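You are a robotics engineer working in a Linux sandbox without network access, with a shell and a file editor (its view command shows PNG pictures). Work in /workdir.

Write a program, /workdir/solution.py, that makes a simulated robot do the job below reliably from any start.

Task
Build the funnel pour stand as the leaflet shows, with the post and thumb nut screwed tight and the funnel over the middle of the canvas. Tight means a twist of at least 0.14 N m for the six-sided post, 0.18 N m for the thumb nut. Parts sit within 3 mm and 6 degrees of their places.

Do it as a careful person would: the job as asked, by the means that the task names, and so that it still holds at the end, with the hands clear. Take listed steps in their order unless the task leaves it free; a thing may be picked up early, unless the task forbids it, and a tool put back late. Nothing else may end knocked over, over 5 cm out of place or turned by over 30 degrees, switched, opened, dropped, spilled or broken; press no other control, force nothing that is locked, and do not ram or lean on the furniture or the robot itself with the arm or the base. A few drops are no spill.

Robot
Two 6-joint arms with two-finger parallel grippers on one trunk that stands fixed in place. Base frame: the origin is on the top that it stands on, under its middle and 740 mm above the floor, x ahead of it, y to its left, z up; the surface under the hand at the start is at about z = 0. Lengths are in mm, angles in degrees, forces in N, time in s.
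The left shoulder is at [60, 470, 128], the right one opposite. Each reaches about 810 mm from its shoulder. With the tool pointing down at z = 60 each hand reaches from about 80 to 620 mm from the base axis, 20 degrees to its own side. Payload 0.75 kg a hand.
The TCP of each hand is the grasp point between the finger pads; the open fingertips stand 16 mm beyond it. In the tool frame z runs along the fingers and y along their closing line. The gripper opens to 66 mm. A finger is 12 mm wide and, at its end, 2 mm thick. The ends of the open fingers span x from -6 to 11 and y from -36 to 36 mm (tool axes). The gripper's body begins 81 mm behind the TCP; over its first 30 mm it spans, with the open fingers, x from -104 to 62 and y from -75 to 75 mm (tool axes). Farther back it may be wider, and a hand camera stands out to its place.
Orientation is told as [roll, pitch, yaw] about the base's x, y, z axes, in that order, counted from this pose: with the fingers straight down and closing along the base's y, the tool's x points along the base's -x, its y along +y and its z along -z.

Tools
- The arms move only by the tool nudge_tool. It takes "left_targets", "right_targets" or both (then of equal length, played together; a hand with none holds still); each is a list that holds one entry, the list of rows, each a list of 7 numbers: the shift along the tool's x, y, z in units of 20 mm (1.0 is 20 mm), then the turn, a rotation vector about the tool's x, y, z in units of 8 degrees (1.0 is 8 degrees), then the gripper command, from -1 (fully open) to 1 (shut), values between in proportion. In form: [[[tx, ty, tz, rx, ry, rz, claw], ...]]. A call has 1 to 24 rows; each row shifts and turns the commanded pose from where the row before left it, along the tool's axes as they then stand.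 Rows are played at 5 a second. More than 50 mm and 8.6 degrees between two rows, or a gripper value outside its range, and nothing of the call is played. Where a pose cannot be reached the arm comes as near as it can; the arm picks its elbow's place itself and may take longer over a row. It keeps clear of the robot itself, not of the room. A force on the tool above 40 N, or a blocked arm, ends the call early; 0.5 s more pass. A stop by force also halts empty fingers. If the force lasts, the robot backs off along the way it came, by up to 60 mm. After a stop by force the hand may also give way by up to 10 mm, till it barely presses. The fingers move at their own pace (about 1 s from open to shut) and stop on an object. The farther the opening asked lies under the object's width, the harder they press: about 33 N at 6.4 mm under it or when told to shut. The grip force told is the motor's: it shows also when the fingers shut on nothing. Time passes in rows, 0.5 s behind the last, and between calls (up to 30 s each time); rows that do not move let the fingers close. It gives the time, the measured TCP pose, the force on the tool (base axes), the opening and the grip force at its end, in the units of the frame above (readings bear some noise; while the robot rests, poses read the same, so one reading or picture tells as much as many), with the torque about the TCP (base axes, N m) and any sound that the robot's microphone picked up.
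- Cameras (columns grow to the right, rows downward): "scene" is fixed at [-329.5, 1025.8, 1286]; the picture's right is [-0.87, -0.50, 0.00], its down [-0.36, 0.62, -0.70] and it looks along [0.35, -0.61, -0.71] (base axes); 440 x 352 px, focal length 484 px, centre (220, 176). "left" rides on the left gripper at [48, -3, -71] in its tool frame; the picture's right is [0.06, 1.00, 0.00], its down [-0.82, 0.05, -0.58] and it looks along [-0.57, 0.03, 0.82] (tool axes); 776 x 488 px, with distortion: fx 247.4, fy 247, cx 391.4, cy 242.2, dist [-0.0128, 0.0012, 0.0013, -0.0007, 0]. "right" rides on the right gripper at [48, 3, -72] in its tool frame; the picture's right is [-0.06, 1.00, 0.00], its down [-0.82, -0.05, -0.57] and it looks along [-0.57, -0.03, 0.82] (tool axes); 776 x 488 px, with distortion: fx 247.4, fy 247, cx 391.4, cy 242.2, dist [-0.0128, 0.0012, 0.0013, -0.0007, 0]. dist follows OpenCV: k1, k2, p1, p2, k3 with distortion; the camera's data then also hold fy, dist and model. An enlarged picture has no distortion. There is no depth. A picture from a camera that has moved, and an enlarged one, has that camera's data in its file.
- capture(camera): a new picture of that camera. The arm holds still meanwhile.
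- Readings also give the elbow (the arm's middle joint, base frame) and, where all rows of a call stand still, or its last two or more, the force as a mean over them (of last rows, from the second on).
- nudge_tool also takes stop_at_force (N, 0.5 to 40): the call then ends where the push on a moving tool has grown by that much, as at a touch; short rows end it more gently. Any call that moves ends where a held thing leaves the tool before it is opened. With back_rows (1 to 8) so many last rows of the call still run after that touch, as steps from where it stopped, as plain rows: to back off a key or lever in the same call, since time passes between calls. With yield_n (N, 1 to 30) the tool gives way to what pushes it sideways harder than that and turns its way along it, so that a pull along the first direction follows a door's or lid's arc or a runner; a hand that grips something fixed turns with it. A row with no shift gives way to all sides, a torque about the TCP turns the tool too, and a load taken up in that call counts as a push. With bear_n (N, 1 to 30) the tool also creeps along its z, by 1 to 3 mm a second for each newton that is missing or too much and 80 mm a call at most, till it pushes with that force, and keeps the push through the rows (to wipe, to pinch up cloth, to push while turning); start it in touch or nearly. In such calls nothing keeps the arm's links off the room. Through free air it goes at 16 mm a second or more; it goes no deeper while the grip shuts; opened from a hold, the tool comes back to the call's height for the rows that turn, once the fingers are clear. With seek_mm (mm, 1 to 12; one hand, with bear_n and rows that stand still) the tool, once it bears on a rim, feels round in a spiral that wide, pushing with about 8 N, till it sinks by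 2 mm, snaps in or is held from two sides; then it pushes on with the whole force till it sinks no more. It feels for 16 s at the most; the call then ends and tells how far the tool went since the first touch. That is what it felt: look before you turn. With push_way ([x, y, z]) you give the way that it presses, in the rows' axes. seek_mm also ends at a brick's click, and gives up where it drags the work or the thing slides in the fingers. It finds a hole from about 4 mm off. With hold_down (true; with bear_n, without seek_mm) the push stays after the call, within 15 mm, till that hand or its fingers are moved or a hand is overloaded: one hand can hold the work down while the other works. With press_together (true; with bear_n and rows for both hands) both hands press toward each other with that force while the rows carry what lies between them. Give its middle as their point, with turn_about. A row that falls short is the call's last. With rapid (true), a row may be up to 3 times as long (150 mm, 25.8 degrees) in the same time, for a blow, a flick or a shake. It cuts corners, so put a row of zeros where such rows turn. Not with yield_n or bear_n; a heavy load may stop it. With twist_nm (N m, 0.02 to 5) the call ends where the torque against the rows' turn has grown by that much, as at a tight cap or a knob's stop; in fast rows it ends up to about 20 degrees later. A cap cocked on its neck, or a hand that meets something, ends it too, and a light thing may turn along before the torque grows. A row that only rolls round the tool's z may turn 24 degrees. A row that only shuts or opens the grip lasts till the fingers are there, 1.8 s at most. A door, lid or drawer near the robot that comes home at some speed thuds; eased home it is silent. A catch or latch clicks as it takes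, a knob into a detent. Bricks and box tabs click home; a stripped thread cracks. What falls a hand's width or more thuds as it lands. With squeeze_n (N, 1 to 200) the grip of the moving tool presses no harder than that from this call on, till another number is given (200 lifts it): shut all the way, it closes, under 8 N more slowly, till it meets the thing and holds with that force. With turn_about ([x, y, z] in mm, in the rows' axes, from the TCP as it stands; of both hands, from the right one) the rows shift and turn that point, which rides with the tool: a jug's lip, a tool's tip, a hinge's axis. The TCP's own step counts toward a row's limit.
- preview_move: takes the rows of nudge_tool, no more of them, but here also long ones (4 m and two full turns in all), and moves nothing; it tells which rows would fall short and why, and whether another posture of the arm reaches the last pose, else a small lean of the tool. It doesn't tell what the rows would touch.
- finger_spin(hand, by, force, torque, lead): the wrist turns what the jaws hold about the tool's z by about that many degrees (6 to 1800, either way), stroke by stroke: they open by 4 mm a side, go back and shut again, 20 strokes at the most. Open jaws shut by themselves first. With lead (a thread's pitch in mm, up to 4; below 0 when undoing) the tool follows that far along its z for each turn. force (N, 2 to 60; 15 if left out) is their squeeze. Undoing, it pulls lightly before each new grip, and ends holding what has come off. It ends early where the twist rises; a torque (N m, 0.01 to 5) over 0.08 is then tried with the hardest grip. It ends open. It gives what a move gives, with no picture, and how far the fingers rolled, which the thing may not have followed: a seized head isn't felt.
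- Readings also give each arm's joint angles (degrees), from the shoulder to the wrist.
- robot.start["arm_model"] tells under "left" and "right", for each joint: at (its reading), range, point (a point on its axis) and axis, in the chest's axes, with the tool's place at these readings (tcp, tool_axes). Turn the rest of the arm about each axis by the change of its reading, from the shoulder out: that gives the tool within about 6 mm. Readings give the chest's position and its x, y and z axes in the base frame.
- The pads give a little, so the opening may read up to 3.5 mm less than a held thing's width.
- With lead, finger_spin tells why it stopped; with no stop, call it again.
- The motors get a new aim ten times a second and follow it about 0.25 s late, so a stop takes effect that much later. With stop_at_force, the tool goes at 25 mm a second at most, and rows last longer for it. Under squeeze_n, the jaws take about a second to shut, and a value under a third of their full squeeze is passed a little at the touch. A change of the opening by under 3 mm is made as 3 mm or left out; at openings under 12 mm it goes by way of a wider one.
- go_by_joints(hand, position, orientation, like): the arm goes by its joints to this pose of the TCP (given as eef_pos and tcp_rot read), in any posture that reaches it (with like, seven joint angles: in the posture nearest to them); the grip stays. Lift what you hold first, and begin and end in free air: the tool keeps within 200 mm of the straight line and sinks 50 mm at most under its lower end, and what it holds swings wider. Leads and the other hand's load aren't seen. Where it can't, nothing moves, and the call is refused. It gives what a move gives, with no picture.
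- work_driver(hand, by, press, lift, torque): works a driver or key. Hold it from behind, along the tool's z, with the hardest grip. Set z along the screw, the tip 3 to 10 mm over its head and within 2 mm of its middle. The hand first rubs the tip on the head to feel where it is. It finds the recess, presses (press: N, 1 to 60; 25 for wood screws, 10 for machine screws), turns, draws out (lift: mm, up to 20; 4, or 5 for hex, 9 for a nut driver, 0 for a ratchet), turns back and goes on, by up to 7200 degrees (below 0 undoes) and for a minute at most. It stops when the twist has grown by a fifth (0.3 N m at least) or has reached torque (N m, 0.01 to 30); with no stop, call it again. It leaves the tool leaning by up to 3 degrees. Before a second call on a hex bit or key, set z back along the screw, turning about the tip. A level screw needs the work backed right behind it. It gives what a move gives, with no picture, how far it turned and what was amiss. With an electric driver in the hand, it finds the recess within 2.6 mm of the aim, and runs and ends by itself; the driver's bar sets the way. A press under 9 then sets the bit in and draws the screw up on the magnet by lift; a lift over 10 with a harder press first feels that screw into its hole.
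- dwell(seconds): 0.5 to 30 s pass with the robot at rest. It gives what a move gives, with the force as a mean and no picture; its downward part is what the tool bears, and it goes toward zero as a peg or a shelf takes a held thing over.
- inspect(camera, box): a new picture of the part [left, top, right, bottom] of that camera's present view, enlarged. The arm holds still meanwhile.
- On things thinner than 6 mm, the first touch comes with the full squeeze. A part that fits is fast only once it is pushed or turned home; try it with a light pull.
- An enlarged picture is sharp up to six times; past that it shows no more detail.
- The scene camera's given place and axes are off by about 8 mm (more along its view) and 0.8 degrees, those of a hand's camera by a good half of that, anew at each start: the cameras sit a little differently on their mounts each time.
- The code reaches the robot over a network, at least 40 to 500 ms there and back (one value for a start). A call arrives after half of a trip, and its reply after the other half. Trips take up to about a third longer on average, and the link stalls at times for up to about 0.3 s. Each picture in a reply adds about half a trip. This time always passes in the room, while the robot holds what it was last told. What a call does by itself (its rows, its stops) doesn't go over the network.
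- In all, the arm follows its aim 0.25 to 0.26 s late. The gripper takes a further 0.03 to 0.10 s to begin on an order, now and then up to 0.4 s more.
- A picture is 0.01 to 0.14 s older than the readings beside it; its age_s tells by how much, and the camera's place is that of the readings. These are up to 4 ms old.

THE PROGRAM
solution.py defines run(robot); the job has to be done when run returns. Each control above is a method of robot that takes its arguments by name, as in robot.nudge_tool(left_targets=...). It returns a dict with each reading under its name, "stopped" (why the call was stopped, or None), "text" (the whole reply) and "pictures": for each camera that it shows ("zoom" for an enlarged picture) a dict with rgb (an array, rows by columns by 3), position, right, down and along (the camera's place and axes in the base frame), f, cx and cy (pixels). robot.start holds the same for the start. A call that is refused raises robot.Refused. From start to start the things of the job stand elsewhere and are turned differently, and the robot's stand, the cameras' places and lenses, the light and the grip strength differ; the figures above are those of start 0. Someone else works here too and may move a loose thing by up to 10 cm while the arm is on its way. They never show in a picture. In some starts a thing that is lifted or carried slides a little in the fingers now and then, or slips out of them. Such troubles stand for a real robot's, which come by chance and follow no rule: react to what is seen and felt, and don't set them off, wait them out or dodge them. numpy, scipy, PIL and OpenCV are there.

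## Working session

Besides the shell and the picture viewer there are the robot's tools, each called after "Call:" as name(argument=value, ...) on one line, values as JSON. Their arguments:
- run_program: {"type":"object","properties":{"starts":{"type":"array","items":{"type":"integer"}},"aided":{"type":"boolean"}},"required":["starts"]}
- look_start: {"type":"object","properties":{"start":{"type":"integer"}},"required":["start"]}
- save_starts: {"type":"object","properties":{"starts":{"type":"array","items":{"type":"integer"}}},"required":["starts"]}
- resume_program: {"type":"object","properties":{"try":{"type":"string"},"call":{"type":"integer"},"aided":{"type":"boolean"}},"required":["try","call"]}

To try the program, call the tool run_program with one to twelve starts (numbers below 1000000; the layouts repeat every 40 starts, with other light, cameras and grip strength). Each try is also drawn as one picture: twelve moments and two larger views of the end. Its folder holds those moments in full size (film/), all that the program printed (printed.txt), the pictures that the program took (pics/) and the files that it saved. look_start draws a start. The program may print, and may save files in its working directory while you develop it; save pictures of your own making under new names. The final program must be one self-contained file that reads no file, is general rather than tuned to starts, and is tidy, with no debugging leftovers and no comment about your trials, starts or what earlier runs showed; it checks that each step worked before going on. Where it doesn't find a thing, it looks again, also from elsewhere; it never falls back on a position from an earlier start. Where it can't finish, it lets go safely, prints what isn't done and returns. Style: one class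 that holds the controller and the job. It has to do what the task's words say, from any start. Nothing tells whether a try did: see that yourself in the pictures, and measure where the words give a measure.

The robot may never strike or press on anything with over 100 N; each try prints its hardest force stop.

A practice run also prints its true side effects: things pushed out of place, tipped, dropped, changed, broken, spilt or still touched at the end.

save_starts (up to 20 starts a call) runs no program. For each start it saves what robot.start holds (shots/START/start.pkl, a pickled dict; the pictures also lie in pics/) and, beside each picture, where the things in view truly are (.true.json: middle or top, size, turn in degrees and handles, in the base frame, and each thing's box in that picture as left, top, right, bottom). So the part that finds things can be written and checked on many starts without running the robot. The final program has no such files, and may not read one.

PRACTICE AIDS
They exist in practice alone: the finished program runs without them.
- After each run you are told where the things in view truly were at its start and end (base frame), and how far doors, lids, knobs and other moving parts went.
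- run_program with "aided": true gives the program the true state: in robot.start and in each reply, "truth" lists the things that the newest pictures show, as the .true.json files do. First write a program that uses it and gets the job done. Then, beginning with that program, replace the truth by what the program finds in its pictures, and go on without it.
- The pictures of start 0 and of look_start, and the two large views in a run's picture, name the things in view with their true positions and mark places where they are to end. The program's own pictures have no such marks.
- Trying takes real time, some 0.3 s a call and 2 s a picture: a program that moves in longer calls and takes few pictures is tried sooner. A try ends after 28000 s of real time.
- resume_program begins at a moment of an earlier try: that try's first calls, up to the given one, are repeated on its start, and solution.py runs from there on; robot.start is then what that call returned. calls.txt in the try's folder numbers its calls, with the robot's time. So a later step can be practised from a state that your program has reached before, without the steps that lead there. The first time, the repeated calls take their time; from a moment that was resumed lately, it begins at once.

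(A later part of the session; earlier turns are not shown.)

```bash
cd /workdir; ls; ls src dev runs | head -120; wc -l src/*
```

```text
dev
pics
runs
shots
solution.py
src
src_032
src_033
src_035
start0
dev:
007_start2.ba
007_start2.cal
007_start2.poses
007_start39.ba
007_start39.cal
007_start39.poses
025_1.cal
025_1.things
025_11.cal
025_11.things
025_13.cal
025_13.things
025_18.cal
025_18.things
025_2.cal
025_2.things
025_22.cal
025_22.things
025_24.cal
025_24.things
025_27.cal
025_27.things
025_28.cal
025_28.things
025_39.cal
025_39.things
025_5.cal
025_5.things
025_9.cal
025_9.things
M.py
R.py
Rold.py
S.py
__pycache__
build.py
c.py
cold.py
d1.py
drop.py
e1.py
e2.py
e3.py
e4.py
ed.py
ev.py
h52.py
kin.py
lg
lib0.py
mk.py
mont.py
n1.py
n2.py
n3.py
n4.py
n5.py
n6.py
n7.py
n8.py
p1.py
p10.py
p11.py
p12.py
p2.py
p3.py
p4.py
p5.py
p6.py
p7.py
p8.py
p9.py
pc.py
pics.py
replay.py
scan.py
t1.py
t10.py
t11.py
t12.py
t13.py
t14.py
t15.py
t16.py
t17.py
t18.py
t19.py
t2.py
t3.py
t4.py
t5.py
t6.py
t7.py
t8.py
t9.py
tail.py
tail_old.py
tr.py
truth.py
u1.py
u10.py
u11.py
u12.py
u2.py
u3.py
u4.py
u5.py
u6.py
u7.py
u8.py
u9.py
v1.py
v10.py
v11.py
v12.py
v2.py
v3.py
v4.py
v5.py
   214 src/a_geometry.py
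   115 src/b_shapes.py
   103 src/c_parts.py
   175 src/d_vision.py
   249 src/e_find.py
   388 src/f_plan.py
   787 src/m_control.py
  2031 total
```

```bash
cd /workdir; sed -n 1,420p src/m_control.py
```

```text
# ---------------------------------------------------------------- the controller and the job

PARTS = ["canvas", "funnel", "ring arm", "divider", "nut", "sleeve"] + 4 * ["riser"]
# What a part is put on, the point of that which it aims at, and the part's pose from there in the pan's axes.
SEATS = {"canvas": ("pan", MIDDLE, shift(30 * Z)), "post": ("pan", STUD, np.eye(4)),
         "sleeve": ("post", 151 * Z, shift(-83 * Z)), "ring arm": ("post", 151 * Z, shift(-33 * Z) @ turn(Z, -82)),
         "nut": ("post", 151 * Z, shift(-13 * Z)), "funnel": ("ring arm", 105 * X, shift(-42 * Z)),
         "divider": ("funnel", 74 * Z, shift(-21 * Z))}
SURVEY = [(0, 0, 0, 0, 420), (-110, -20, 10, -20, 340), (-80, 0, 110, -10, 330), (30, 20, 70, 0, 340),
          (110, 10, -10, 20, 360), (0, -20, -100, 15, 350), (70, -170, -60, 15, 340), (-40, -230, -120, 20, 350),
          (-20, -240, -10, 5, 340)]
LEAD = np.array([9, 4, 4, 3, 3, 3])
FIRM, TIGHT = 0.22, 0.29


class Setback(Exception):
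    """A step went wrong. It may be tried again from a fresh look."""


def check(good, trouble):
    if not good:
        raise Setback(trouble)
    return good


class FunnelStand:
    def __init__(self, robot):
        self.robot = robot
        self.left, self.right = self.arms = [make_arm(robot.start, hand) for hand in ("left", "right")]
        self.fixtures, self.parts, self.pan = [], [], None
        self.cloths, self.fallen, self.canvas_laid = np.zeros((0, 3)), None, False
        self.note(robot.start)

    # ------------------------------------------------------------ what is where

    def things(self, *but):
        """Everything known on the table, but for these and for what the hands hold."""
        but = [*but, *(arm.held for arm in self.arms)]
        return [thing for thing in [*self.fixtures, self.pan, *self.parts] if thing and all(thing is not b for b in but)]

    def blockers(self, *but):
        held = [arm.held for arm in self.arms if arm.held and all(arm.held is not b for b in but)]
        return [thing for thing in self.things(*but) if thing.name != "board"] + held

    def scene(self, *but):
        return make_scene(self.things(*but), np.vstack([self.cloths, ROBOT]))

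    def named(self, name):
        return next(thing for thing in [*self.fixtures, self.pan, *self.parts] if thing.name == name)

    def arm_for(self, point):
        return min(self.arms, key=lambda arm: length(arm.shoulder - point))

    def over(self, base):
        """A board or the pan, and the things on it."""
        into, size = inverse(base.pose), base.shape.corners.max(0)
        return [thing for thing in self.things() if (abs(apply(into, middle_of(thing))) < size)[:2].all()]

    def carry(self, base, pose):
        """Takes a board or the pan to have that pose, and the things on it to have gone along."""
        move = pose @ inverse(base.pose)
        for thing in self.over(base):
            thing.pose = pose if thing is base else move @ thing.pose

    # ------------------------------------------------------------ moving

    def note(self, reply):
        self.reading = reply
        for arm in self.arms:
            arm.q = told_joints(arm, read_pose(reply, arm.hand))
            arm.gap = reply[arm.hand + "_finger_gap"]
            arm.tool = true_tool(arm, arm.q)
            if arm.held:
                arm.held.pose = arm.tool @ arm.grip

    def send(self, arm, moves, **options):
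        """Plays the rows; tells why the robot stopped short, if it did."""
        rows = [[*(move[:3] / 20).tolist(), *(move[3:] / 8).tolist(), float(arm.claw)] for move in moves]
        self.note(self.robot.nudge_tool(**{arm.hand + "_targets": [rows]}, **options))
        stopped = self.reading["stopped"]
        if stopped:
            arm.play = -0.3 * joint_slack(arm, arm.q)[0]
        if "left the tool" in str(stopped) or arm.held and arm.gap < arm.width - 8:
            part, arm.held = arm.held, None
            if part:
                self.fallen = part
                part.pose = shift((FLOOR - apply(part.pose, part.skin)[:, 2].min()) * Z) @ part.pose
            raise Setback(f"the {arm.hand} hand lost its hold")
        return stopped

    def follow(self, arm, path, touching=False):
        """Leads the joints through a list of angles, ahead of them by their sag and by the play of their friction."""
        path = np.vstack([arm.q, path])
        sag, most = joint_slack(arm, path)
        plays = [arm.play]
        for step, limit in zip(np.diff(path, axis=0), most[1:]):
            play, way = np.clip(plays[-1], -limit, limit), np.sign(step)
            plays.append(play + (way * limit - play) * ramp(abs(step), 0, 0.08))
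        poses = told_tool(arm, path + plays + sag)
        moves = []
        for move in inverse(poses[:-1]) @ poses[1:]:
            count = 1 + int(max(length(move[:3, 3]) / 48, length(twist_of(move)[3:]) / 8.3))
            parts = np.array([motion(twist_of(move) * k / count) for k in range(count + 1)])
            moves += [twist_of(part) for part in inverse(parts[:-1]) @ parts[1:]]
        for first in range(0, len(moves), 24):
            stopped = self.send(arm, moves[first:first + 24])
            if stopped:
                check(touching, f"the {arm.hand} arm was stopped: {stopped}")
                return
        arm.play = path[-1] + plays[-1] - arm.q
        if not touching:
            sliding = way * (arm.q - path[max(0, len(path) - 4)]) > 0.1
            arm.play = np.where(sliding, way * limit, np.clip(arm.play, -limit, limit))

    def glide(self, arm, goal, stride=12, touching=False):
        """Moves the tool in a straight line, by about that many mm a row."""
        move = twist_of(inverse(arm.tool) @ goal)
        count = 2 + int(max(length(move[:3]) / stride, length(move[3:]) / min(stride, 6)))
        path = joints_for(arm, np.array([between(arm.tool, goal, (k + 1) / count) for k in range(count)]))
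        check(abs(np.diff([arm.q, *path], axis=0)).max() < 40 and leeway(arm, path[-1]) > -4, "a pose is out of reach")
        self.follow(arm, path, touching)

    def settle(self, arm, goal, within=0.8):
        for _ in range(4):
            if length(twist_of(inverse(arm.tool) @ goal) * [1, 1, 0.5, 0.8, 0.8, 0.5]) < within:
                break
            self.glide(arm, goal)
            check(length((arm.tool - goal)[:3, 3]) < 14, f"something is in the {arm.hand} hand's way")

    def sweep(self, arm, corners):
        """Moves the joints together, from one set of angles to the next."""
        path, pace = [arm.q], (18, 5) if arm.held else (30, 6.5)
        for corner in corners:
            poses = told_tool(arm, np.linspace(path[-1], corner, 21))
            moves = np.array([twist_of(move) for move in inverse(poses[:-1]) @ poses[1:]])
            count = 1 + int(20 * (length(moves.reshape(-1, 2, 3)) / pace).max())
            path += [*np.linspace(path[-1], corner, count + 1)[1:], corner]
        self.follow(arm, path[1:])

    def travel(self, arm, goal):
        """Goes to a pose in free air by a way that is clear, the other arm having made room."""
        for other in self.arms:
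            if other is not arm:
                self.park(other)
        arm.parked = False
        self.sweep(arm, check(route(arm, self.scene(), goal), "there is no free way"))

    def park(self, arm):
        if not arm.parked:
            self.sweep(arm, check(route(arm, self.scene(), tool_pose((200, arm.side * 350, 260))), "there is no free way"))
            arm.parked = True

    def set_gap(self, arm, gap, squeeze=200):
        if arm.claw != 1 - gap / 33:
            arm.claw = 1 - gap / 33
            self.send(arm, np.zeros((2, 6)), squeeze_n=squeeze)

    def back_off(self, arm, by=45):
        """Draws the hand back along its fingers, as far as the arm reaches."""
        self.glide(arm, within_reach(arm, arm.tool @ shift(-by * Z), 0), 8)

    def release(self, arm, gap):
        """Lets go, to that opening or as much wider as there is room for, and draws back."""
        arm.held = None
        self.glide(arm, arm.tool)
        self.set_gap(arm, widest_gap(self.scene(), arm.tool, gap))
        self.back_off(arm)

    def roll(self, arm, degrees, **options):
        """Turns the wrist alone; tells why it stopped short, if it did."""
        count = int(np.clip(abs(degrees) / 5, 1, 24))
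        return self.send(arm, count * [np.r_[0, 0, 0, 0, 0, degrees / count]], **options)

    # ------------------------------------------------------------ looking

    def look(self, arm, thing=None, below=0):
        """The hand's picture and, if a thing is given, an enlarged one of it, or of its hub and so much under that."""
        self.note(self.robot.dwell(seconds=0.5))
        views = [make_view(self.robot.capture(camera=arm.hand)["pictures"][arm.hand], arm, self.reading)]
        if thing:
            corners = thing.shape.corners[length(thing.shape.corners[:, :2]) < (35 if below else np.inf)]
            margins = np.vstack([14 * STAR, 12 * STAR - below * Z])
            pixels = project(views[0], apply(thing.pose, corners)[:, None] + margins).reshape(-1, 2)
            box = np.clip([pixels.min(0), pixels.max(0)], 0, views[0].size).round().astype(int)
            if 8 < np.ptp(box, axis=0).min() and np.ptp(box, axis=0).max() < 420:
                reply = self.robot.inspect(camera=arm.hand, box=box.ravel().tolist())
                views.append(make_view(reply["pictures"]["zoom"], arm, self.reading))
        return views

    def look_round(self, point, distance, count, thing=None):
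        """Pictures of a place from several sides."""
        arm, views = self.arm_for(point), []
        marks = apply(thing.pose, RIM) if thing and thing.name == "canvas" and thing.built else point + 12 * STAR
        for _ in range(count):
            eyes = [view.eye for view in views]
            self.travel(arm, plan_sight(arm, self.scene(), self.blockers(thing), marks, distance, eyes))
            self.set_gap(arm, OPEN)
            views += self.look(arm, thing)
        return views

    def scan(self, arm):
        """Looks over the arm's side of the table, and learns the arm's errors from the board that lies there."""
        board, views = make_thing("board", shift((330, arm.side * 265, 0))), []
        set_errors(arm, np.zeros(18))
        arm.parked = False
        for x, y, yaw, lean, distance in SURVEY:
            tool = sight(arm, board.pose[:3, 3] + (x, arm.side * y, 0), arm.side * yaw, lean, distance)
            self.sweep(arm, [joints_for(arm, within_reach(arm, tool))])
            views += self.look(arm)
            arm.tint = find_tint(views)
            if len(views) == 1:
                board.pose = find_flat("board", views, [], [(180, 500), sorted(arm.side * np.array([100, 450]))])
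            calibrate([arm], [board], views, (40, 30, 20, 10, 6) if len(views) < 5 else (15, 6))
            self.note(self.reading)
        self.sweep(arm, [joints_for(arm, tool_pose((200, arm.side * 350, 260)))])
        return board, views

    def survey(self):
        """Finds out how the arms truly stand, and where everything is."""
        self.fixtures, self.parts, self.pan = [], [], None
        self.park(self.left)
        (funnel_board, views), (riser_board, more) = self.scan(self.right), self.scan(self.left)
        views, boards = views + more, [funnel_board, riser_board]
        centre = (funnel_board.pose + riser_board.pose)[:2, 3] / 2
        tray = make_thing("tray", find_flat("tray", views, [], centre[:, None] + [(-150, 120), (-70, 70)]))
        calibrate(self.arms, [*boards, tray], views, (25, 15, 10, 6, 4, 3, 2, 1.5, 1.5))
        self.note(self.reading)
        check(min(support(mark, views, [])[0] for mark in (*boards, tray)) > 0.45, "the boards and the pan aren't found")
        near = best_views(views, middle_of(tray), [])
        self.pan = make_thing("pan", max(tray.pose @ turn(Z, steps(0, 270, 90)),
                                         key=lambda pose: support(make_thing("pegs", pose), near, [])[0]))
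        self.pan_yaw = heading(self.pan.pose[:3, 0])
        leaflets = [make_thing("leaflet", shift([*centre + (270, y), 0])) for y in steps(-60, 60, 30)]
        for leaflet in leaflets:
            fit(leaflet, views, [], FLAT, 25)
        leaflet = max(leaflets, key=lambda leaflet: sum(support(leaflet, views, [])))
        self.fixtures = [*boards, leaflet, make_thing("block", riser_board.pose @ shift((-40, 0, 6))),
                         make_thing("holder", funnel_board.pose @ shift((75, 60, 6))),
                         make_thing("peg", funnel_board.pose @ shift((90, -22, 6))),
                         make_thing("peg", funnel_board.pose @ shift((90, -80, 6)))]
        self.cloths = find_cloths(views)
        homes = [riser_board if name in ("riser", "canvas") else funnel_board for name in PARTS]
        loose = [make_thing(name, home.pose @ shift(-300 * Z), SEATS.get(name)) for name, home in zip(PARTS, homes)]
        self.parts = [*loose, make_thing("post", self.fixtures[-1].pose, SEATS["post"])]
        for part, home in zip(loose, homes):
            own = [view for view in views if view.arm is self.arm_for(middle_of(home))]
            if not self.detect(part, own, middle_of(home), 220, 0.3):
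                self.search(part)

    def detect(self, part, views, point, radius, least=0.42, poses=()):
        """Looks for the part in these views, within that radius of the point; tells whether it is found."""
        blockers, scene, area = self.blockers(part), self.scene(), point[:2, None] + [-radius, radius]
        masks = blockers + [make_thing("cover", self.pan.pose)] * (part.name in ("riser", "canvas", "post"))
        seated = radius > 50 and part.seat and self.named(part.seat[0]).built
        if seated:
            poses = [*poses, best_turn(part, self.entry_of(part), views, blockers)]
        levels = [0] + [48] * any(other.name == "canvas" and other.built for other in self.parts)
        levels += [140] if seated and part.name == "divider" else []
        spots = [spot for level in levels for spot in likely_spots(part.name, views, masks, area, level, 1 + (radius > 50) * 2)]
        found = find(part.name, views, blockers, scene, spots, poses)
        if not (found and found.score[0] > least) and radius > 50 and part.name in ("riser", "post"):
            spots = grid(*(steps(low, high, 2.5) for low, high in area), [0]).reshape(-1, 3)
            spots[:, 2], least = ground(scene, spots), 0.5
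            found = find(part.name, views, blockers, scene, [], traced_poses(part.name, views, blockers, spots))
        if found and found.score[0] > least:
            part.pose = tidied(found)
            return True
        return False

    def search(self, part):
        """Looks for a part that isn't where it was: first near there, then all over the table."""
        part.built = False
        last = np.clip(middle_of(part), (180, -420, 15), (430, 420, 15))
        for point in [last, *sorted(grid((200, 400), (-380, -130, 130, 380), [15]).reshape(-1, 3), key=lambda p: length(p - last))]:
            if self.detect(part, self.look_round(point, 280, 3), point, 190):
                return
        raise Setback(f"the {part.name} isn't to be found")

    def study(self, part):
        """Measures a part's pose from two sides, and follows up any neighbour that has moved."""
        for _ in range(3):
            views = self.look_round(middle_of(part), 130 + 1.3 * part.shape.radius, 2, part)
            if length(middle_of(part)[:2] - self.pan.pose[:2, 3]) < 120:
                self.track_pan(views)
            if self.detect(part, views, middle_of(part), 25, poses=[part.pose]):
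                break
            if not self.detect(part, views, middle_of(part), 130):
                self.search(part)
        else:
            raise Setback(f"the {part.name} can't be made out")
        for other in self.parts:
            if other is not part and not other.built and gone(other, views, self.blockers(other)):
                if not self.detect(other, views, middle_of(other), 130, poses=[other.pose]):
                    self.detect(other, self.look_round(middle_of(other), 280, 2), middle_of(other), 130, poses=[other.pose])

    def gauge(self, *parts):
        """Measures built parts finely against the pan, in one look from above, taking them to be level."""
        views = self.look_round(middle_of(parts[0]), 130 + 1.3 * parts[0].shape.radius, 1, parts[0])
        steady = self.track_pan(views)
        for part in parts:
            level = shift([*part.pose[:2, 3], self.seat_of(part)[2, 3]]) @ turn(Z, heading(part.pose[:3, 0]))
            pale, blockers, spread = part.name == "canvas", self.blockers(part), (1.5, 1.5, 0.5, 0.1, 0.1, 1.5)
            seen = refit(make_thing(part.name, level), views, blockers, spread, 0 if pale else 7)
            if pale:
                traced = refit(make_thing("canvas", traced_canvas(level, views[0])), views, blockers, spread)
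                seen = traced if traced.score[0] > seen.score[0] + 0.03 else seen
            if steady and seen.score[0] > (0.57 if pale else 0.45):
                part.pose = seen.pose
            else:
                self.study(part)

    def track_pan(self, views):
        """Fits the pan to these views; tells whether they bear it out."""
        level = make_thing("pan", shift(self.pan.pose[:3, 3] * [1, 1, 0]) @ turn(Z, heading(self.pan.pose[:3, 0])))
        seen = refit(level, views, self.blockers(self.pan), (2.5, 2.5, 1, 0.15, 0.15, 1), 25)
        if merit(seen) > 1.15:
            self.carry(self.pan, seen.pose)
        return merit(seen) > 1.15

    def track_base(self, part, views):
        """Fits the pan, and what the part is to be put on, to these views."""
        base, found = self.named(part.seat[0]), self.track_pan(views)
        if base is not self.pan:
            spread, reach = ((0.7, 0.7, 0.3, 0.1, 0.1, 1), 0) if base.name == "post" else ((2, 2, 0.3, 0.2, 0.2, 1.5), 7)
            seen = refit(base, views, self.blockers(base), spread, reach)
            found = seen.score[0] > 0.4 or found and base.name == "post"
            base.pose = seen.pose if seen.score[0] > 0.4 else base.pose
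        check(found, f"the {base.name} has moved")

    def study_pan(self):
        """Finds the pan anew, and follows the boards beside it."""
        for count in (1, 2, 3):
            views = self.look_round(middle_of(self.pan), 250 + 30 * count, count, self.pan)
            if not self.track_pan(views):
                pose = find_flat("tray", views, self.blockers(self.pan), self.pan.pose[:2, 3:] + [-120, 120])
                self.carry(self.pan, pose @ turn(Z, 90 * round(heading((inverse(pose) @ self.pan.pose)[:3, 0]) / 90)))
                if not self.track_pan(views):
                    continue
            for board in self.fixtures[:2]:
                seen = refit(board, views, self.blockers(), (2, 2, 0.01, 0.01, 0.01, 1), 15)
                if seen.score[0] > 0.5 and length(twist_of(inverse(board.pose) @ seen.pose)) > 2:
                    self.carry(board, seen.pose)
            return
        raise Setback("the pan isn't to be found")

    def confirm(self, arm, part):
        """A last look, from just before the grasp, that the part is still there."""
        self.set_gap(arm, OPEN)
        views = self.look(arm, part)
        if part.built:
            self.track_pan(views)
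        seen = refit(part, views[-1:], self.blockers(part), (2, 2, 0.2, 0.3, 0.3, 2))
        check(seen.score[0] > 0.42, f"the {part.name} has moved")
        part.pose = seen.pose

    def measure_grip(self, arm, views):
        """Finds how the part sits in the fingers; tells whether the views show it."""
        part, blockers = arm.held, self.blockers(arm.held)
        best, most, sway = None, 0.35, min(18, 700 / part.shape.radius)
        spread, lead = ((2.5, 0.7, 2.5, 0.7, 2, 0.7), 0.1) if part.name == "canvas" else ((2, 0.5, 2, 1.5, sway / 2.5, 3), 0.03)
        spins = {"post": (0, 20, -20), "ring arm": (0, 7, -7), "divider": (0, 7, -7)}.get(part.name, [0])
        for slide, tilt, spin in sorted(grid((0, 7, -7), (0, sway, -sway, 2 * sway, -2 * sway), spins).reshape(-1, 3), key=length):
            guess = make_thing(part.name, arm.tool @ shift(slide * Z) @ turn(Y, tilt) @ arm.grip @ turn(Z, spin))
            seek(guess, views, blockers, spread, arm.tool @ shift(9 * Z))
            score = support(guess, views, blockers)[0]
            if score > most:
                best, most = guess, score + lead
            if most > 0.7:
                break
        if best:
            part.pose, arm.grip = best.pose, inverse(arm.tool) @ best.pose
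        return bool(best)

    # ------------------------------------------------------------ handling

    def take_hold(self, arm, part, width, squeeze=200):
        self.set_gap(arm, 0, squeeze)
        check(abs(arm.gap - width) < 6, f"the fingers missed the {part.name}")
        arm.held, arm.grip, arm.width, arm.source = part, inverse(arm.tool) @ part.pose, arm.gap, arm.tool
        part.built, part.facing = False, None

    def lift(self, arm, least=22):
        """Raises the held part straight up, till it is clear of whatever it stood on or in."""
        skin, points = apply(arm.held.pose, arm.held.skin), self.scene().points
        top = points[cKDTree(skin[:, :2]).query(points[:, :2])[0] < 5, 2].max(initial=0)
        rise = np.clip(top + 10 - skin[:, 2].min(), least, 100)
        self.glide(arm, within_reach(arm, shift(rise * Z) @ arm.tool, 0), 6)

    def pick(self, arm, part, grasp):
        grip = GRIPS[part.name]
        self.travel(arm, part.pose @ grasp @ BACK)
        self.confirm(arm, part)
        self.set_gap(arm, grip.wide)
        self.settle(arm, part.pose @ grasp @ shift(-25 * Z), 1.2)
        self.glide(arm, part.pose @ grasp, 6)
        self.settle(arm, part.pose @ grasp, 1.5)
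        self.take_hold(arm, part, grip.width, grip.squeeze)
        self.lift(arm)

    def seat_of(self, part):
        """Where the part belongs, given how the things under it stand."""
        base, point, pose = part.seat
        return frame(self.pan.pose[:3, :3], apply(self.named(base).pose, point)) @ pose

    def entry_of(self, part):
        """Where the part comes to rest when it is put on: on its seat, or at the start of its thread."""
        return self.seat_of(part) @ shift((THREADS[part.name].travel if part.name in THREADS else 0) * Z)

    def feel_down(self, arm, goal, level):
        """Sinks in short steps to that level over the goal, the wrist steering the part's foot; tells whether it got there."""
        heights = 7 * [np.inf] + [(arm.tool - goal)[2, 3]]
        while heights[-1] > level and heights[-8 if heights[-1] > level + 7 else -6] - heights[-1] > 1.5:
            wrist = apply(arm.tool, -arm.links[2] * Z)
            foot = arm.held.pose[:3, 3] - wrist
            miss = ((goal - arm.tool) @ arm.grip)[:3, 3] * [0.6, 0.6, 0]
            self.glide(arm, shift(wrist - 1.5 * Z) @ swing(foot, foot + miss) @ shift(-wrist) @ arm.tool)
            heights.append((arm.tool - goal)[2, 3])
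        return heights[-1] <= level
```

```bash
cd /workdir; sed -n 420,790p src/m_control.py
```

```text
        return heights[-1] <= level

    def lower(self, arm, goal, mouth):
        """Lowers what the hand holds through the mouth of its seat and home; tells whether it went."""
        def height():
            return (arm.tool - goal)[2, 3]

        self.settle(arm, shift((mouth + 14) * Z) @ goal, 1.5)
        self.glide(arm, shift((mouth + 8) * Z) @ goal, 3)
        for _ in range(3):
            level = height() if self.feel_down(arm, goal, mouth - 4) else -3
            while level > -3 and height() < level + 5:
                level = min(level, height()) - 12 if height() > 14 else -3
                self.glide(arm, shift(level * Z) @ goal, 3, touching=True)
            if height() < min(4.5, mouth / 2):
                return True
            if arm.held.name not in ("riser", "post", "sleeve", "ring arm"):
                break
            before = height()
            self.send(arm, np.zeros((3, 6)), bear_n=6, seek_mm=3, push_way=(-arm.tool[2, :3]).tolist())
            miss = (arm.tool - goal)[:3, 3] * [1, 1, 0]
            if height() > before - 1.5 or length(miss) > 5:
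                break
            goal = shift(miss) @ goal
        return False

    def insert(self, arm, part, place):
        """Brings the held part over its seat, takes aim there and lowers it, a little aside if it doesn't go."""
        grip = GRIPS[part.name]
        for aside in [0 * X, 0 * X, *turn(Z, heading(place[:3, 0]) + np.array([0, 180, 60, 240, 120, 300]))[:, :3, 0]]:
            hover = shift((grip.mouth + 18) * Z) @ tool_at_seat(place, arm.grip, self.entry_of(part), grip.period)
            if length(twist_of(inverse(arm.tool) @ hover)) > 20:
                self.travel(arm, hover)
            self.settle(arm, hover, 3)
            views = self.look(arm, part, 30)
            check(self.measure_grip(arm, views[-1:]), f"the {part.name} can't be made out in the fingers")
            self.track_base(part, views)
            goal = shift(aside) @ tool_at_seat(place, arm.grip, self.entry_of(part), grip.period)
            check(strain(arm, goal) + crowding(self.scene(), grip.wide, goal) < np.inf, f"the {part.name} is held askew")
            if self.lower(arm, goal, grip.mouth):
                return
            self.glide(arm, shift((goal[2, 3] + grip.mouth + 12 - arm.tool[2, 3]) * Z) @ arm.tool, 5)
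        raise Setback(f"the {part.name} won't go on")

    def set_down(self, arm, rest, place):
        """Leaves the held part at a resting pose on the table."""
        part, grip = arm.held, GRIPS[arm.held.name]
        self.travel(arm, shift(20 * Z) @ tool_at_seat(place, arm.grip, rest, grip.period))
        self.measure_grip(arm, self.look(arm, part)[-1:])
        self.glide(arm, shift(-2 * Z) @ tool_at_seat(place, arm.grip, rest, grip.period), 3, touching=True)
        self.release(arm, grip.wide)

    def shove(self, plan, pinch, dip=0):
        """Pushes something with the fingers, or pinches it that much deeper and draws it along; tells how the hand moved.

        The joints are soft, so their aim runs ahead of them till they follow.
        """
        arm, goal = check(plan, "there is no room for the hand").arm, plan.move @ plan.tool
        self.travel(arm, plan.tool @ BACK)
        self.set_gap(arm, plan.gap)
        self.settle(arm, plan.tool @ shift(-20 * Z), 1.2)
        self.glide(arm, plan.tool, 6)
        self.settle(arm, plan.tool, 1.5)
        if dip:
            self.glide(arm, shift(-dip * Z) @ plan.tool, 3, touching=True)
        if pinch:
            self.set_gap(arm, 0, pinch)
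        start, way = arm.tool, (goal - arm.tool)[:2, 3]
        target, aim = joints_for(arm, goal), None
        for _ in range(14):
            rest = dot((goal - arm.tool)[:2, 3], unit(way))
            if rest < 0.15 + length(way) / 25 or not pinch and (arm.tool - goal)[2, 3] > 7:
                break
            if aim is None:
                aim = joints_for(arm, shift(2 * (goal - arm.tool)[2, 3] * Z) @ arm.tool)
            share = min(0.8, 22 / rest, 1 / abs((target - arm.q) / LEAD).max())
            ahead = arm.q + np.clip(aim - arm.q + (target - arm.q) * share, -LEAD, LEAD)
            self.follow(arm, np.linspace(aim, ahead, 5), touching=True)
            check(arm.gap > 1, f"the {arm.hand} hand lost its hold")
            aim = None if self.reading["stopped"] else ahead
        return shift((arm.tool - start)[:3, 3] * [1, 1, 0])

    def free_hands(self):
        """Sets down what the hands hold, near by or else where it came from, and draws them back."""
        for arm in self.arms:
            if arm.held:
                self.lift(arm, 0)
                aside = arm.held.name in GRIPS and plan_put_aside(arm, self.scene())
                if aside:
                    self.set_down(arm, *aside)
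                    continue
                self.travel(arm, within_reach(arm, shift(60 * Z) @ arm.source, 0))
                self.glide(arm, arm.source, 3, touching=True)
            if not arm.parked:
                self.release(arm, min(arm.gap + 20, OPEN))

    def recover(self):
        """After a setback: frees the hands, and makes sure of the pan, of a part that fell and of the canvas."""
        self.free_hands()
        if self.pan:
            self.study_pan()
        if self.pan and self.pan.built:
            canvas, fallen = self.named("canvas"), self.fallen
            if fallen and self.canvas_laid:
                self.gauge(canvas)
            if fallen:
                self.study(fallen)
            self.fallen = None
            self.place_pan(30)
            if self.canvas_laid and (fallen or not canvas.built):
                self.install_canvas(1.2)

    # ------------------------------------------------------------ the steps of the job

    def place_pan(self, slack=8):
        """Slides the pan to where both arms can work on it."""
        for _ in range(6):
            goal = plan_pan_place(self.left, self.right, self.pan, self.things(*self.over(self.pan)), self.pan_yaw)
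            way = length(twist_of(inverse(self.pan.pose) @ goal) * [1, 1, 0, 0, 0, 2])
            if way < slack:
                break
            plan = plan_drag(self.arms, self.scene(self.pan), self.pan, between(self.pan.pose, goal, min(1, 90 / way)))
            self.carry(self.pan, self.shove(plan, 200, 3) @ self.pan.pose)
            self.release(plan.arm, plan.gap)
            self.study_pan()
        self.pan.built = True

    def on_seat(self, part):
        """Whether the part sits where it belongs; a threaded one anywhere along its thread."""
        miss = inverse(self.seat_of(part)) @ part.pose
        high = 2 + (THREADS[part.name].travel + GRIPS[part.name].mouth / 2 if part.name in THREADS else 1.5)
        turned = abs(wrap(heading(miss[:3, 0]), 90)) if part.name == "divider" else 0
        return length(miss[:2, 3]) < 6 and -4 < miss[2, 3] < high and angle(miss[:3, 2], Z) < 7 and turned < 4

    def install(self, part):
        """Moves a part onto its seat, by way of a new grasp if need be."""
        for _ in range(6):
            self.study(part)
            part.built = self.on_seat(part)
            if part.built:
                return
            seat = self.entry_of(part)
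            plan = check(plan_move(self.arms, self.scene(part), part, seat), f"the {part.name} can't be grasped")
            part.pose = plan.pose
            self.pick(plan.arm, part, plan.grasp)
            if plan.seat is not seat:
                self.set_down(plan.arm, plan.seat, plan.place)
                continue
            self.insert(plan.arm, part, plan.place)
            if part.name in THREADS and lean_of(plan.arm.tool) < 4:
                self.roll(plan.arm, 140 - plan.arm.q[5], twist_nm=FIRM)
            self.release(plan.arm, GRIPS[part.name].wide)
        raise Setback(f"the {part.name} doesn't stay on its seat")

    def install_riser(self, pin):
        """Puts on the pin the riser that is easiest to get at."""
        def room(riser):
            return self.scene(riser).tree.query(middle_of(riser) + 15 * Z)[0]

        loose = [part for part in self.parts if part.name == "riser" and not part.built]
        riser = max(loose, key=lambda riser: room(riser) + 1000 * (riser.seat is not None))
        riser.seat = "pan", pin, np.eye(4)
        self.install(riser)

    def move_canvas(self, canvas):
        """Pinches the canvas at an edge, and lays it on the risers, its far edge first."""
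        props = props_under(self.scene(canvas), canvas)
        plans = (plan_canvas(arm, self.scene(canvas), canvas.pose, props, self.seat_of(canvas)) for arm in self.arms)
        plan = check(len(props) and next(filter(None, plans), None), "the canvas can't be grasped")
        arm, (_, tilt) = plan.arm, plan.pick
        self.travel(arm, shift(-4 * Z) @ canvas_stances(canvas.pose, plan.grasp, props, tilt)[0] @ BACK)
        self.confirm(arm, canvas)
        under, holding = canvas_stances(canvas.pose, plan.grasp, props, tilt)
        self.settle(arm, shift(-4 * Z) @ under @ shift(-35 * Z), 1.5)
        self.glide(arm, shift(-4 * Z) @ under, 6)
        self.glide(arm, between(under, holding, 0.5), 4, touching=True)
        self.take_hold(arm, canvas, 17)
        arm.grip = inverse(plan.grasp)
        self.glide(arm, shift(25 * Z) @ holding, 5)
        arm.width = arm.gap

        spin, tilt = inverse(self.seat_of(canvas)) @ plan.place[0], plan.place[1]

        def stances():
            seat = self.seat_of(canvas)
            short = shift(-8 * unit((seat @ spin @ plan.grasp)[:3, 2]))
            return canvas_stances(short @ seat @ spin, inverse(arm.grip), riser_tops(short @ seat), tilt, True)

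        self.travel(arm, shift(22 * Z) @ stances()[1])
        views = self.look(arm)
        self.measure_grip(arm, views)
        under, holding = stances()
        self.settle(arm, shift(10 * Z) @ holding, 1.2)
        self.glide(arm, holding, 3, touching=True)
        arm.held = None
        self.set_gap(arm, OPEN)
        self.glide(arm, under, 3)
        self.glide(arm, shift(-5 * Z) @ under, 3)
        self.back_off(arm)
        canvas.pose, canvas.built = self.seat_of(canvas), True

    def install_canvas(self, slack=0.8):
        """Lays the canvas on the risers, if it isn't there, and centres it."""
        canvas = self.named("canvas")
        for _ in range(4):
            if not canvas.built:
                self.study(canvas)
            if self.on_risers(canvas) and self.centre_canvas(canvas, slack):
                self.canvas_laid = True
                return
            self.move_canvas(canvas)
        raise Setback("the canvas doesn't stay on the risers")

    def on_risers(self, canvas):
        miss = inverse(self.seat_of(canvas)) @ canvas.pose
        canvas.built = length(miss[:2, 3]) < 30 and abs(miss[2, 3]) < 4 and abs(wrap(heading(miss[:3, 0]), 180)) < 25
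        return canvas.built

    def centre_canvas(self, canvas, slack):
        """Nudges the canvas till it is centred and square; tells whether it is still on the risers.

        A push that fell short is made that much longer the next time.
        """
        beyond, side = np.zeros(4), None
        for attempt in range(12):
            self.gauge(canvas)
            if not self.on_risers(canvas):
                return False
            seat = self.seat_of(canvas)
            canvas.pose = canvas.pose @ turn(Z, 180 * round(heading((inverse(seat) @ canvas.pose)[:3, 0]) / 180))
            miss, gaps = twist_of(inverse(seat) @ canvas.pose), standing_out(canvas.pose, seat)
            if length(miss[:2]) < slack + attempt / 8 and abs(miss[5]) < 2:
                return True
            if side is not None:
                beyond[side] += np.clip(0.8 * gaps[side].mean(), -2, 2)
            side = gaps.max(1).argmax()
            plan = plan_push(self.arms, self.scene(canvas), seat @ SIDES[side], gaps[side].max() + 6, beyond[side])
            if not plan and length(miss[:2]) < 2.5 and abs(miss[5]) < 5:
                return True
            self.shove(plan, 0)
            canvas.pose = shift(gaps[side].mean() * unit(plan.move[:3, 3])) @ canvas.pose
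            self.release(plan.arm, plan.gap)
        raise Setback("the canvas won't come to its place")

    def snug(self, arm):
        """Turns the wrist on in small steps till it bears the twist of a tight part; tells whether it came near that."""
        start, twists_felt = arm.q[5], [0]
        while twists_felt[-1] < TIGHT and arm.q[5] < start + 25 and len(twists_felt) < 20:
            self.send(arm, np.outer([1, 0, 0, 0], [0, 0, 0, 0, 0, 0.5 + 5 * (TIGHT - twists_felt[-1])]))
            twists_felt.append(-dot(self.reading[arm.hand + "_wrist_torque"], arm.tool[:3, 2]))
        return max(twists_felt) > TIGHT - 0.04

    def tighten(self, part):
        """Screws a part down stroke by stroke till it is tight. The fingers open while they still bear the twist.

        A grip beside the axis swings the hand round it, so the next grip is taken midway between the ends of that swing.
        """
        thread, grip, home = THREADS[part.name], GRIPS[part.name], self.seat_of(part)[:3, 3]
        above, near = np.clip(part.pose[2, 3] - home[2], 0, thread.travel), part.facing is not None
        arm = min(self.arms, key=lambda arm: length(arm.shoulder - home) - 25 * (arm is self.right))

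        def stance(facing):
            return shift(home + above * Z) @ turn(Z, facing) @ grip.plain

        facings = (part.facing if near else heading(part.pose[:3, 0])) + np.arange(0, 360, thread.flats)
        facing = facings[abs(joints_for(arm, stance(facings))[:, 5] + 125).argmin()]
        self.travel(arm, within_reach(arm, shift(25 * Z) @ stance(facing), 0))
        self.confirm(arm, part)
        self.set_gap(arm, 48)
        home[:2] = middle_of(part)[:2]
        for _ in range(int(2 * 360 * thread.travel / thread.pitch / thread.stroke)):
            self.settle(arm, stance(facing))
            self.set_gap(arm, 0)
            check(abs(arm.gap - grip.width) < 6, f"the fingers missed the {part.name}")
            start, wound = arm.tool, arm.q[5]
            tight = (near or self.roll(arm, thread.stroke, twist_nm=FIRM)) and self.snug(arm)
            home[:2], facing, near = (start + arm.tool)[:2, 3] / 2, heading(-arm.tool[:3, 0]), False
            self.set_gap(arm, 48)
            if tight:
                part.pose, part.facing = shift(self.seat_of(part)[:3, 3]) @ turn(Z, facing), facing
                self.release(arm, 48)
                return
            above = max(above - (arm.q[5] - wound) / 360 * thread.pitch, 0)
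            self.glide(arm, shift(5 * Z) @ arm.tool)
            self.roll(arm, -thread.flats * round((arm.q[5] + 125) / thread.flats))
            facing = heading(-arm.tool[:3, 0])
        raise Setback(f"the {part.name} doesn't come tight")

    def screw_on(self, part):
        self.install(part)
        self.tighten(part)
        self.study(part)
        check(abs((part.pose - self.seat_of(part))[2, 3]) < 3, f"the {part.name} isn't down")

    def ring_offset(self):
        """By how much the ring, or the funnel in it, is turned anticlockwise from over the canvas's middle."""
        ring, funnel, canvas = map(self.named, ("ring arm", "funnel", "canvas"))
        self.gauge(ring, *[funnel] * funnel.built)
        foot = self.seat_of(ring)[:3, 3]
        centre = funnel.pose[:3, 3] - ring.pose[:3, 3] if funnel.built else ring.pose[:3, 0]
        return wrap(heading(centre) - heading((canvas.pose + self.seat_of(canvas))[:3, 3] / 2 - foot))

    def centre_ring(self, slack):
        """Turns the ring arm till its ring, or the funnel in it, is over the canvas's middle.

        A clockwise turn keeps the nut tight, so the arm comes to its place that way, each time mending the last turn's miss.
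        """
        ring, beyond, aimed = self.named("ring arm"), 0, False
        riders = [thing for thing in map(self.named, ("ring arm", "funnel", "divider")) if thing.built]
        for attempt in range(14):
            offset = self.ring_offset()
            if abs(offset) < slack + attempt / 20:
                return
            beyond += aimed * np.clip(0.8 * offset, -1.5, 1.5)
            aimed = 0 < offset < 20
            move = turn_about(ring.pose[:3, 3], Z, -min(offset + beyond, 20) if offset > 0 else min(8 - offset, 20))
            plan = plan_ring_turn(self.arms, self.scene(*riders), ring.pose, 20 if len(riders) > 1 else 5, move)
            self.shove(plan, 15)
            for rider in riders:
                rider.pose = move @ rider.pose
            self.release(plan.arm, plan.gap)
            self.tighten(self.named("nut"))
        raise Setback("the ring arm won't come over the canvas's middle")

    def look_over(self):
        """A last check of what can shift, and the mending of it."""
        self.install_canvas(1.6)
        self.centre_ring(1)
        self.install(self.named("divider"))

    def withdraw(self):
        check(not any(arm.held for arm in self.arms), "a hand isn't free")
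        for arm in self.arms:
            self.park(arm)

    def persist(self, step, mend):
        """Tries a step several times, mending things in between; tells whether it succeeded."""
        for attempt in range(8):
            try:
                if attempt:
                    mend()
                step()
                return True
            except (Setback, self.robot.Refused) as trouble:
                print("Setback:", trouble)
        return False

    def build(self):
        part = self.named
        todo = [("finding the parts", self.survey), ("placing the pan", self.place_pan),
                *((f"riser {k + 1}", lambda k=k: self.install_riser(PINS[k])) for k in range(4)),
                ("the canvas", self.install_canvas),
                ("the post", lambda: self.screw_on(part("post"))),
                ("the sleeve", lambda: self.install(part("sleeve"))),
                ("the ring arm", lambda: self.install(part("ring arm"))),
                ("the thumb nut", lambda: self.screw_on(part("nut"))),
                ("the ring arm's turn", lambda: self.centre_ring(0.7)),
                ("the funnel", lambda: self.install(part("funnel"))),
                ("the divider", lambda: self.install(part("divider"))),
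                ("the last check", self.look_over)]
        while todo and self.persist(todo[0][1], self.recover):
            todo.pop(0)
        self.persist(self.withdraw, self.free_hands)
        print("Not done: " + ", ".join(what for what, _ in todo) if todo else "The stand is built.")


def run(robot):
    FunnelStand(robot).build()
```

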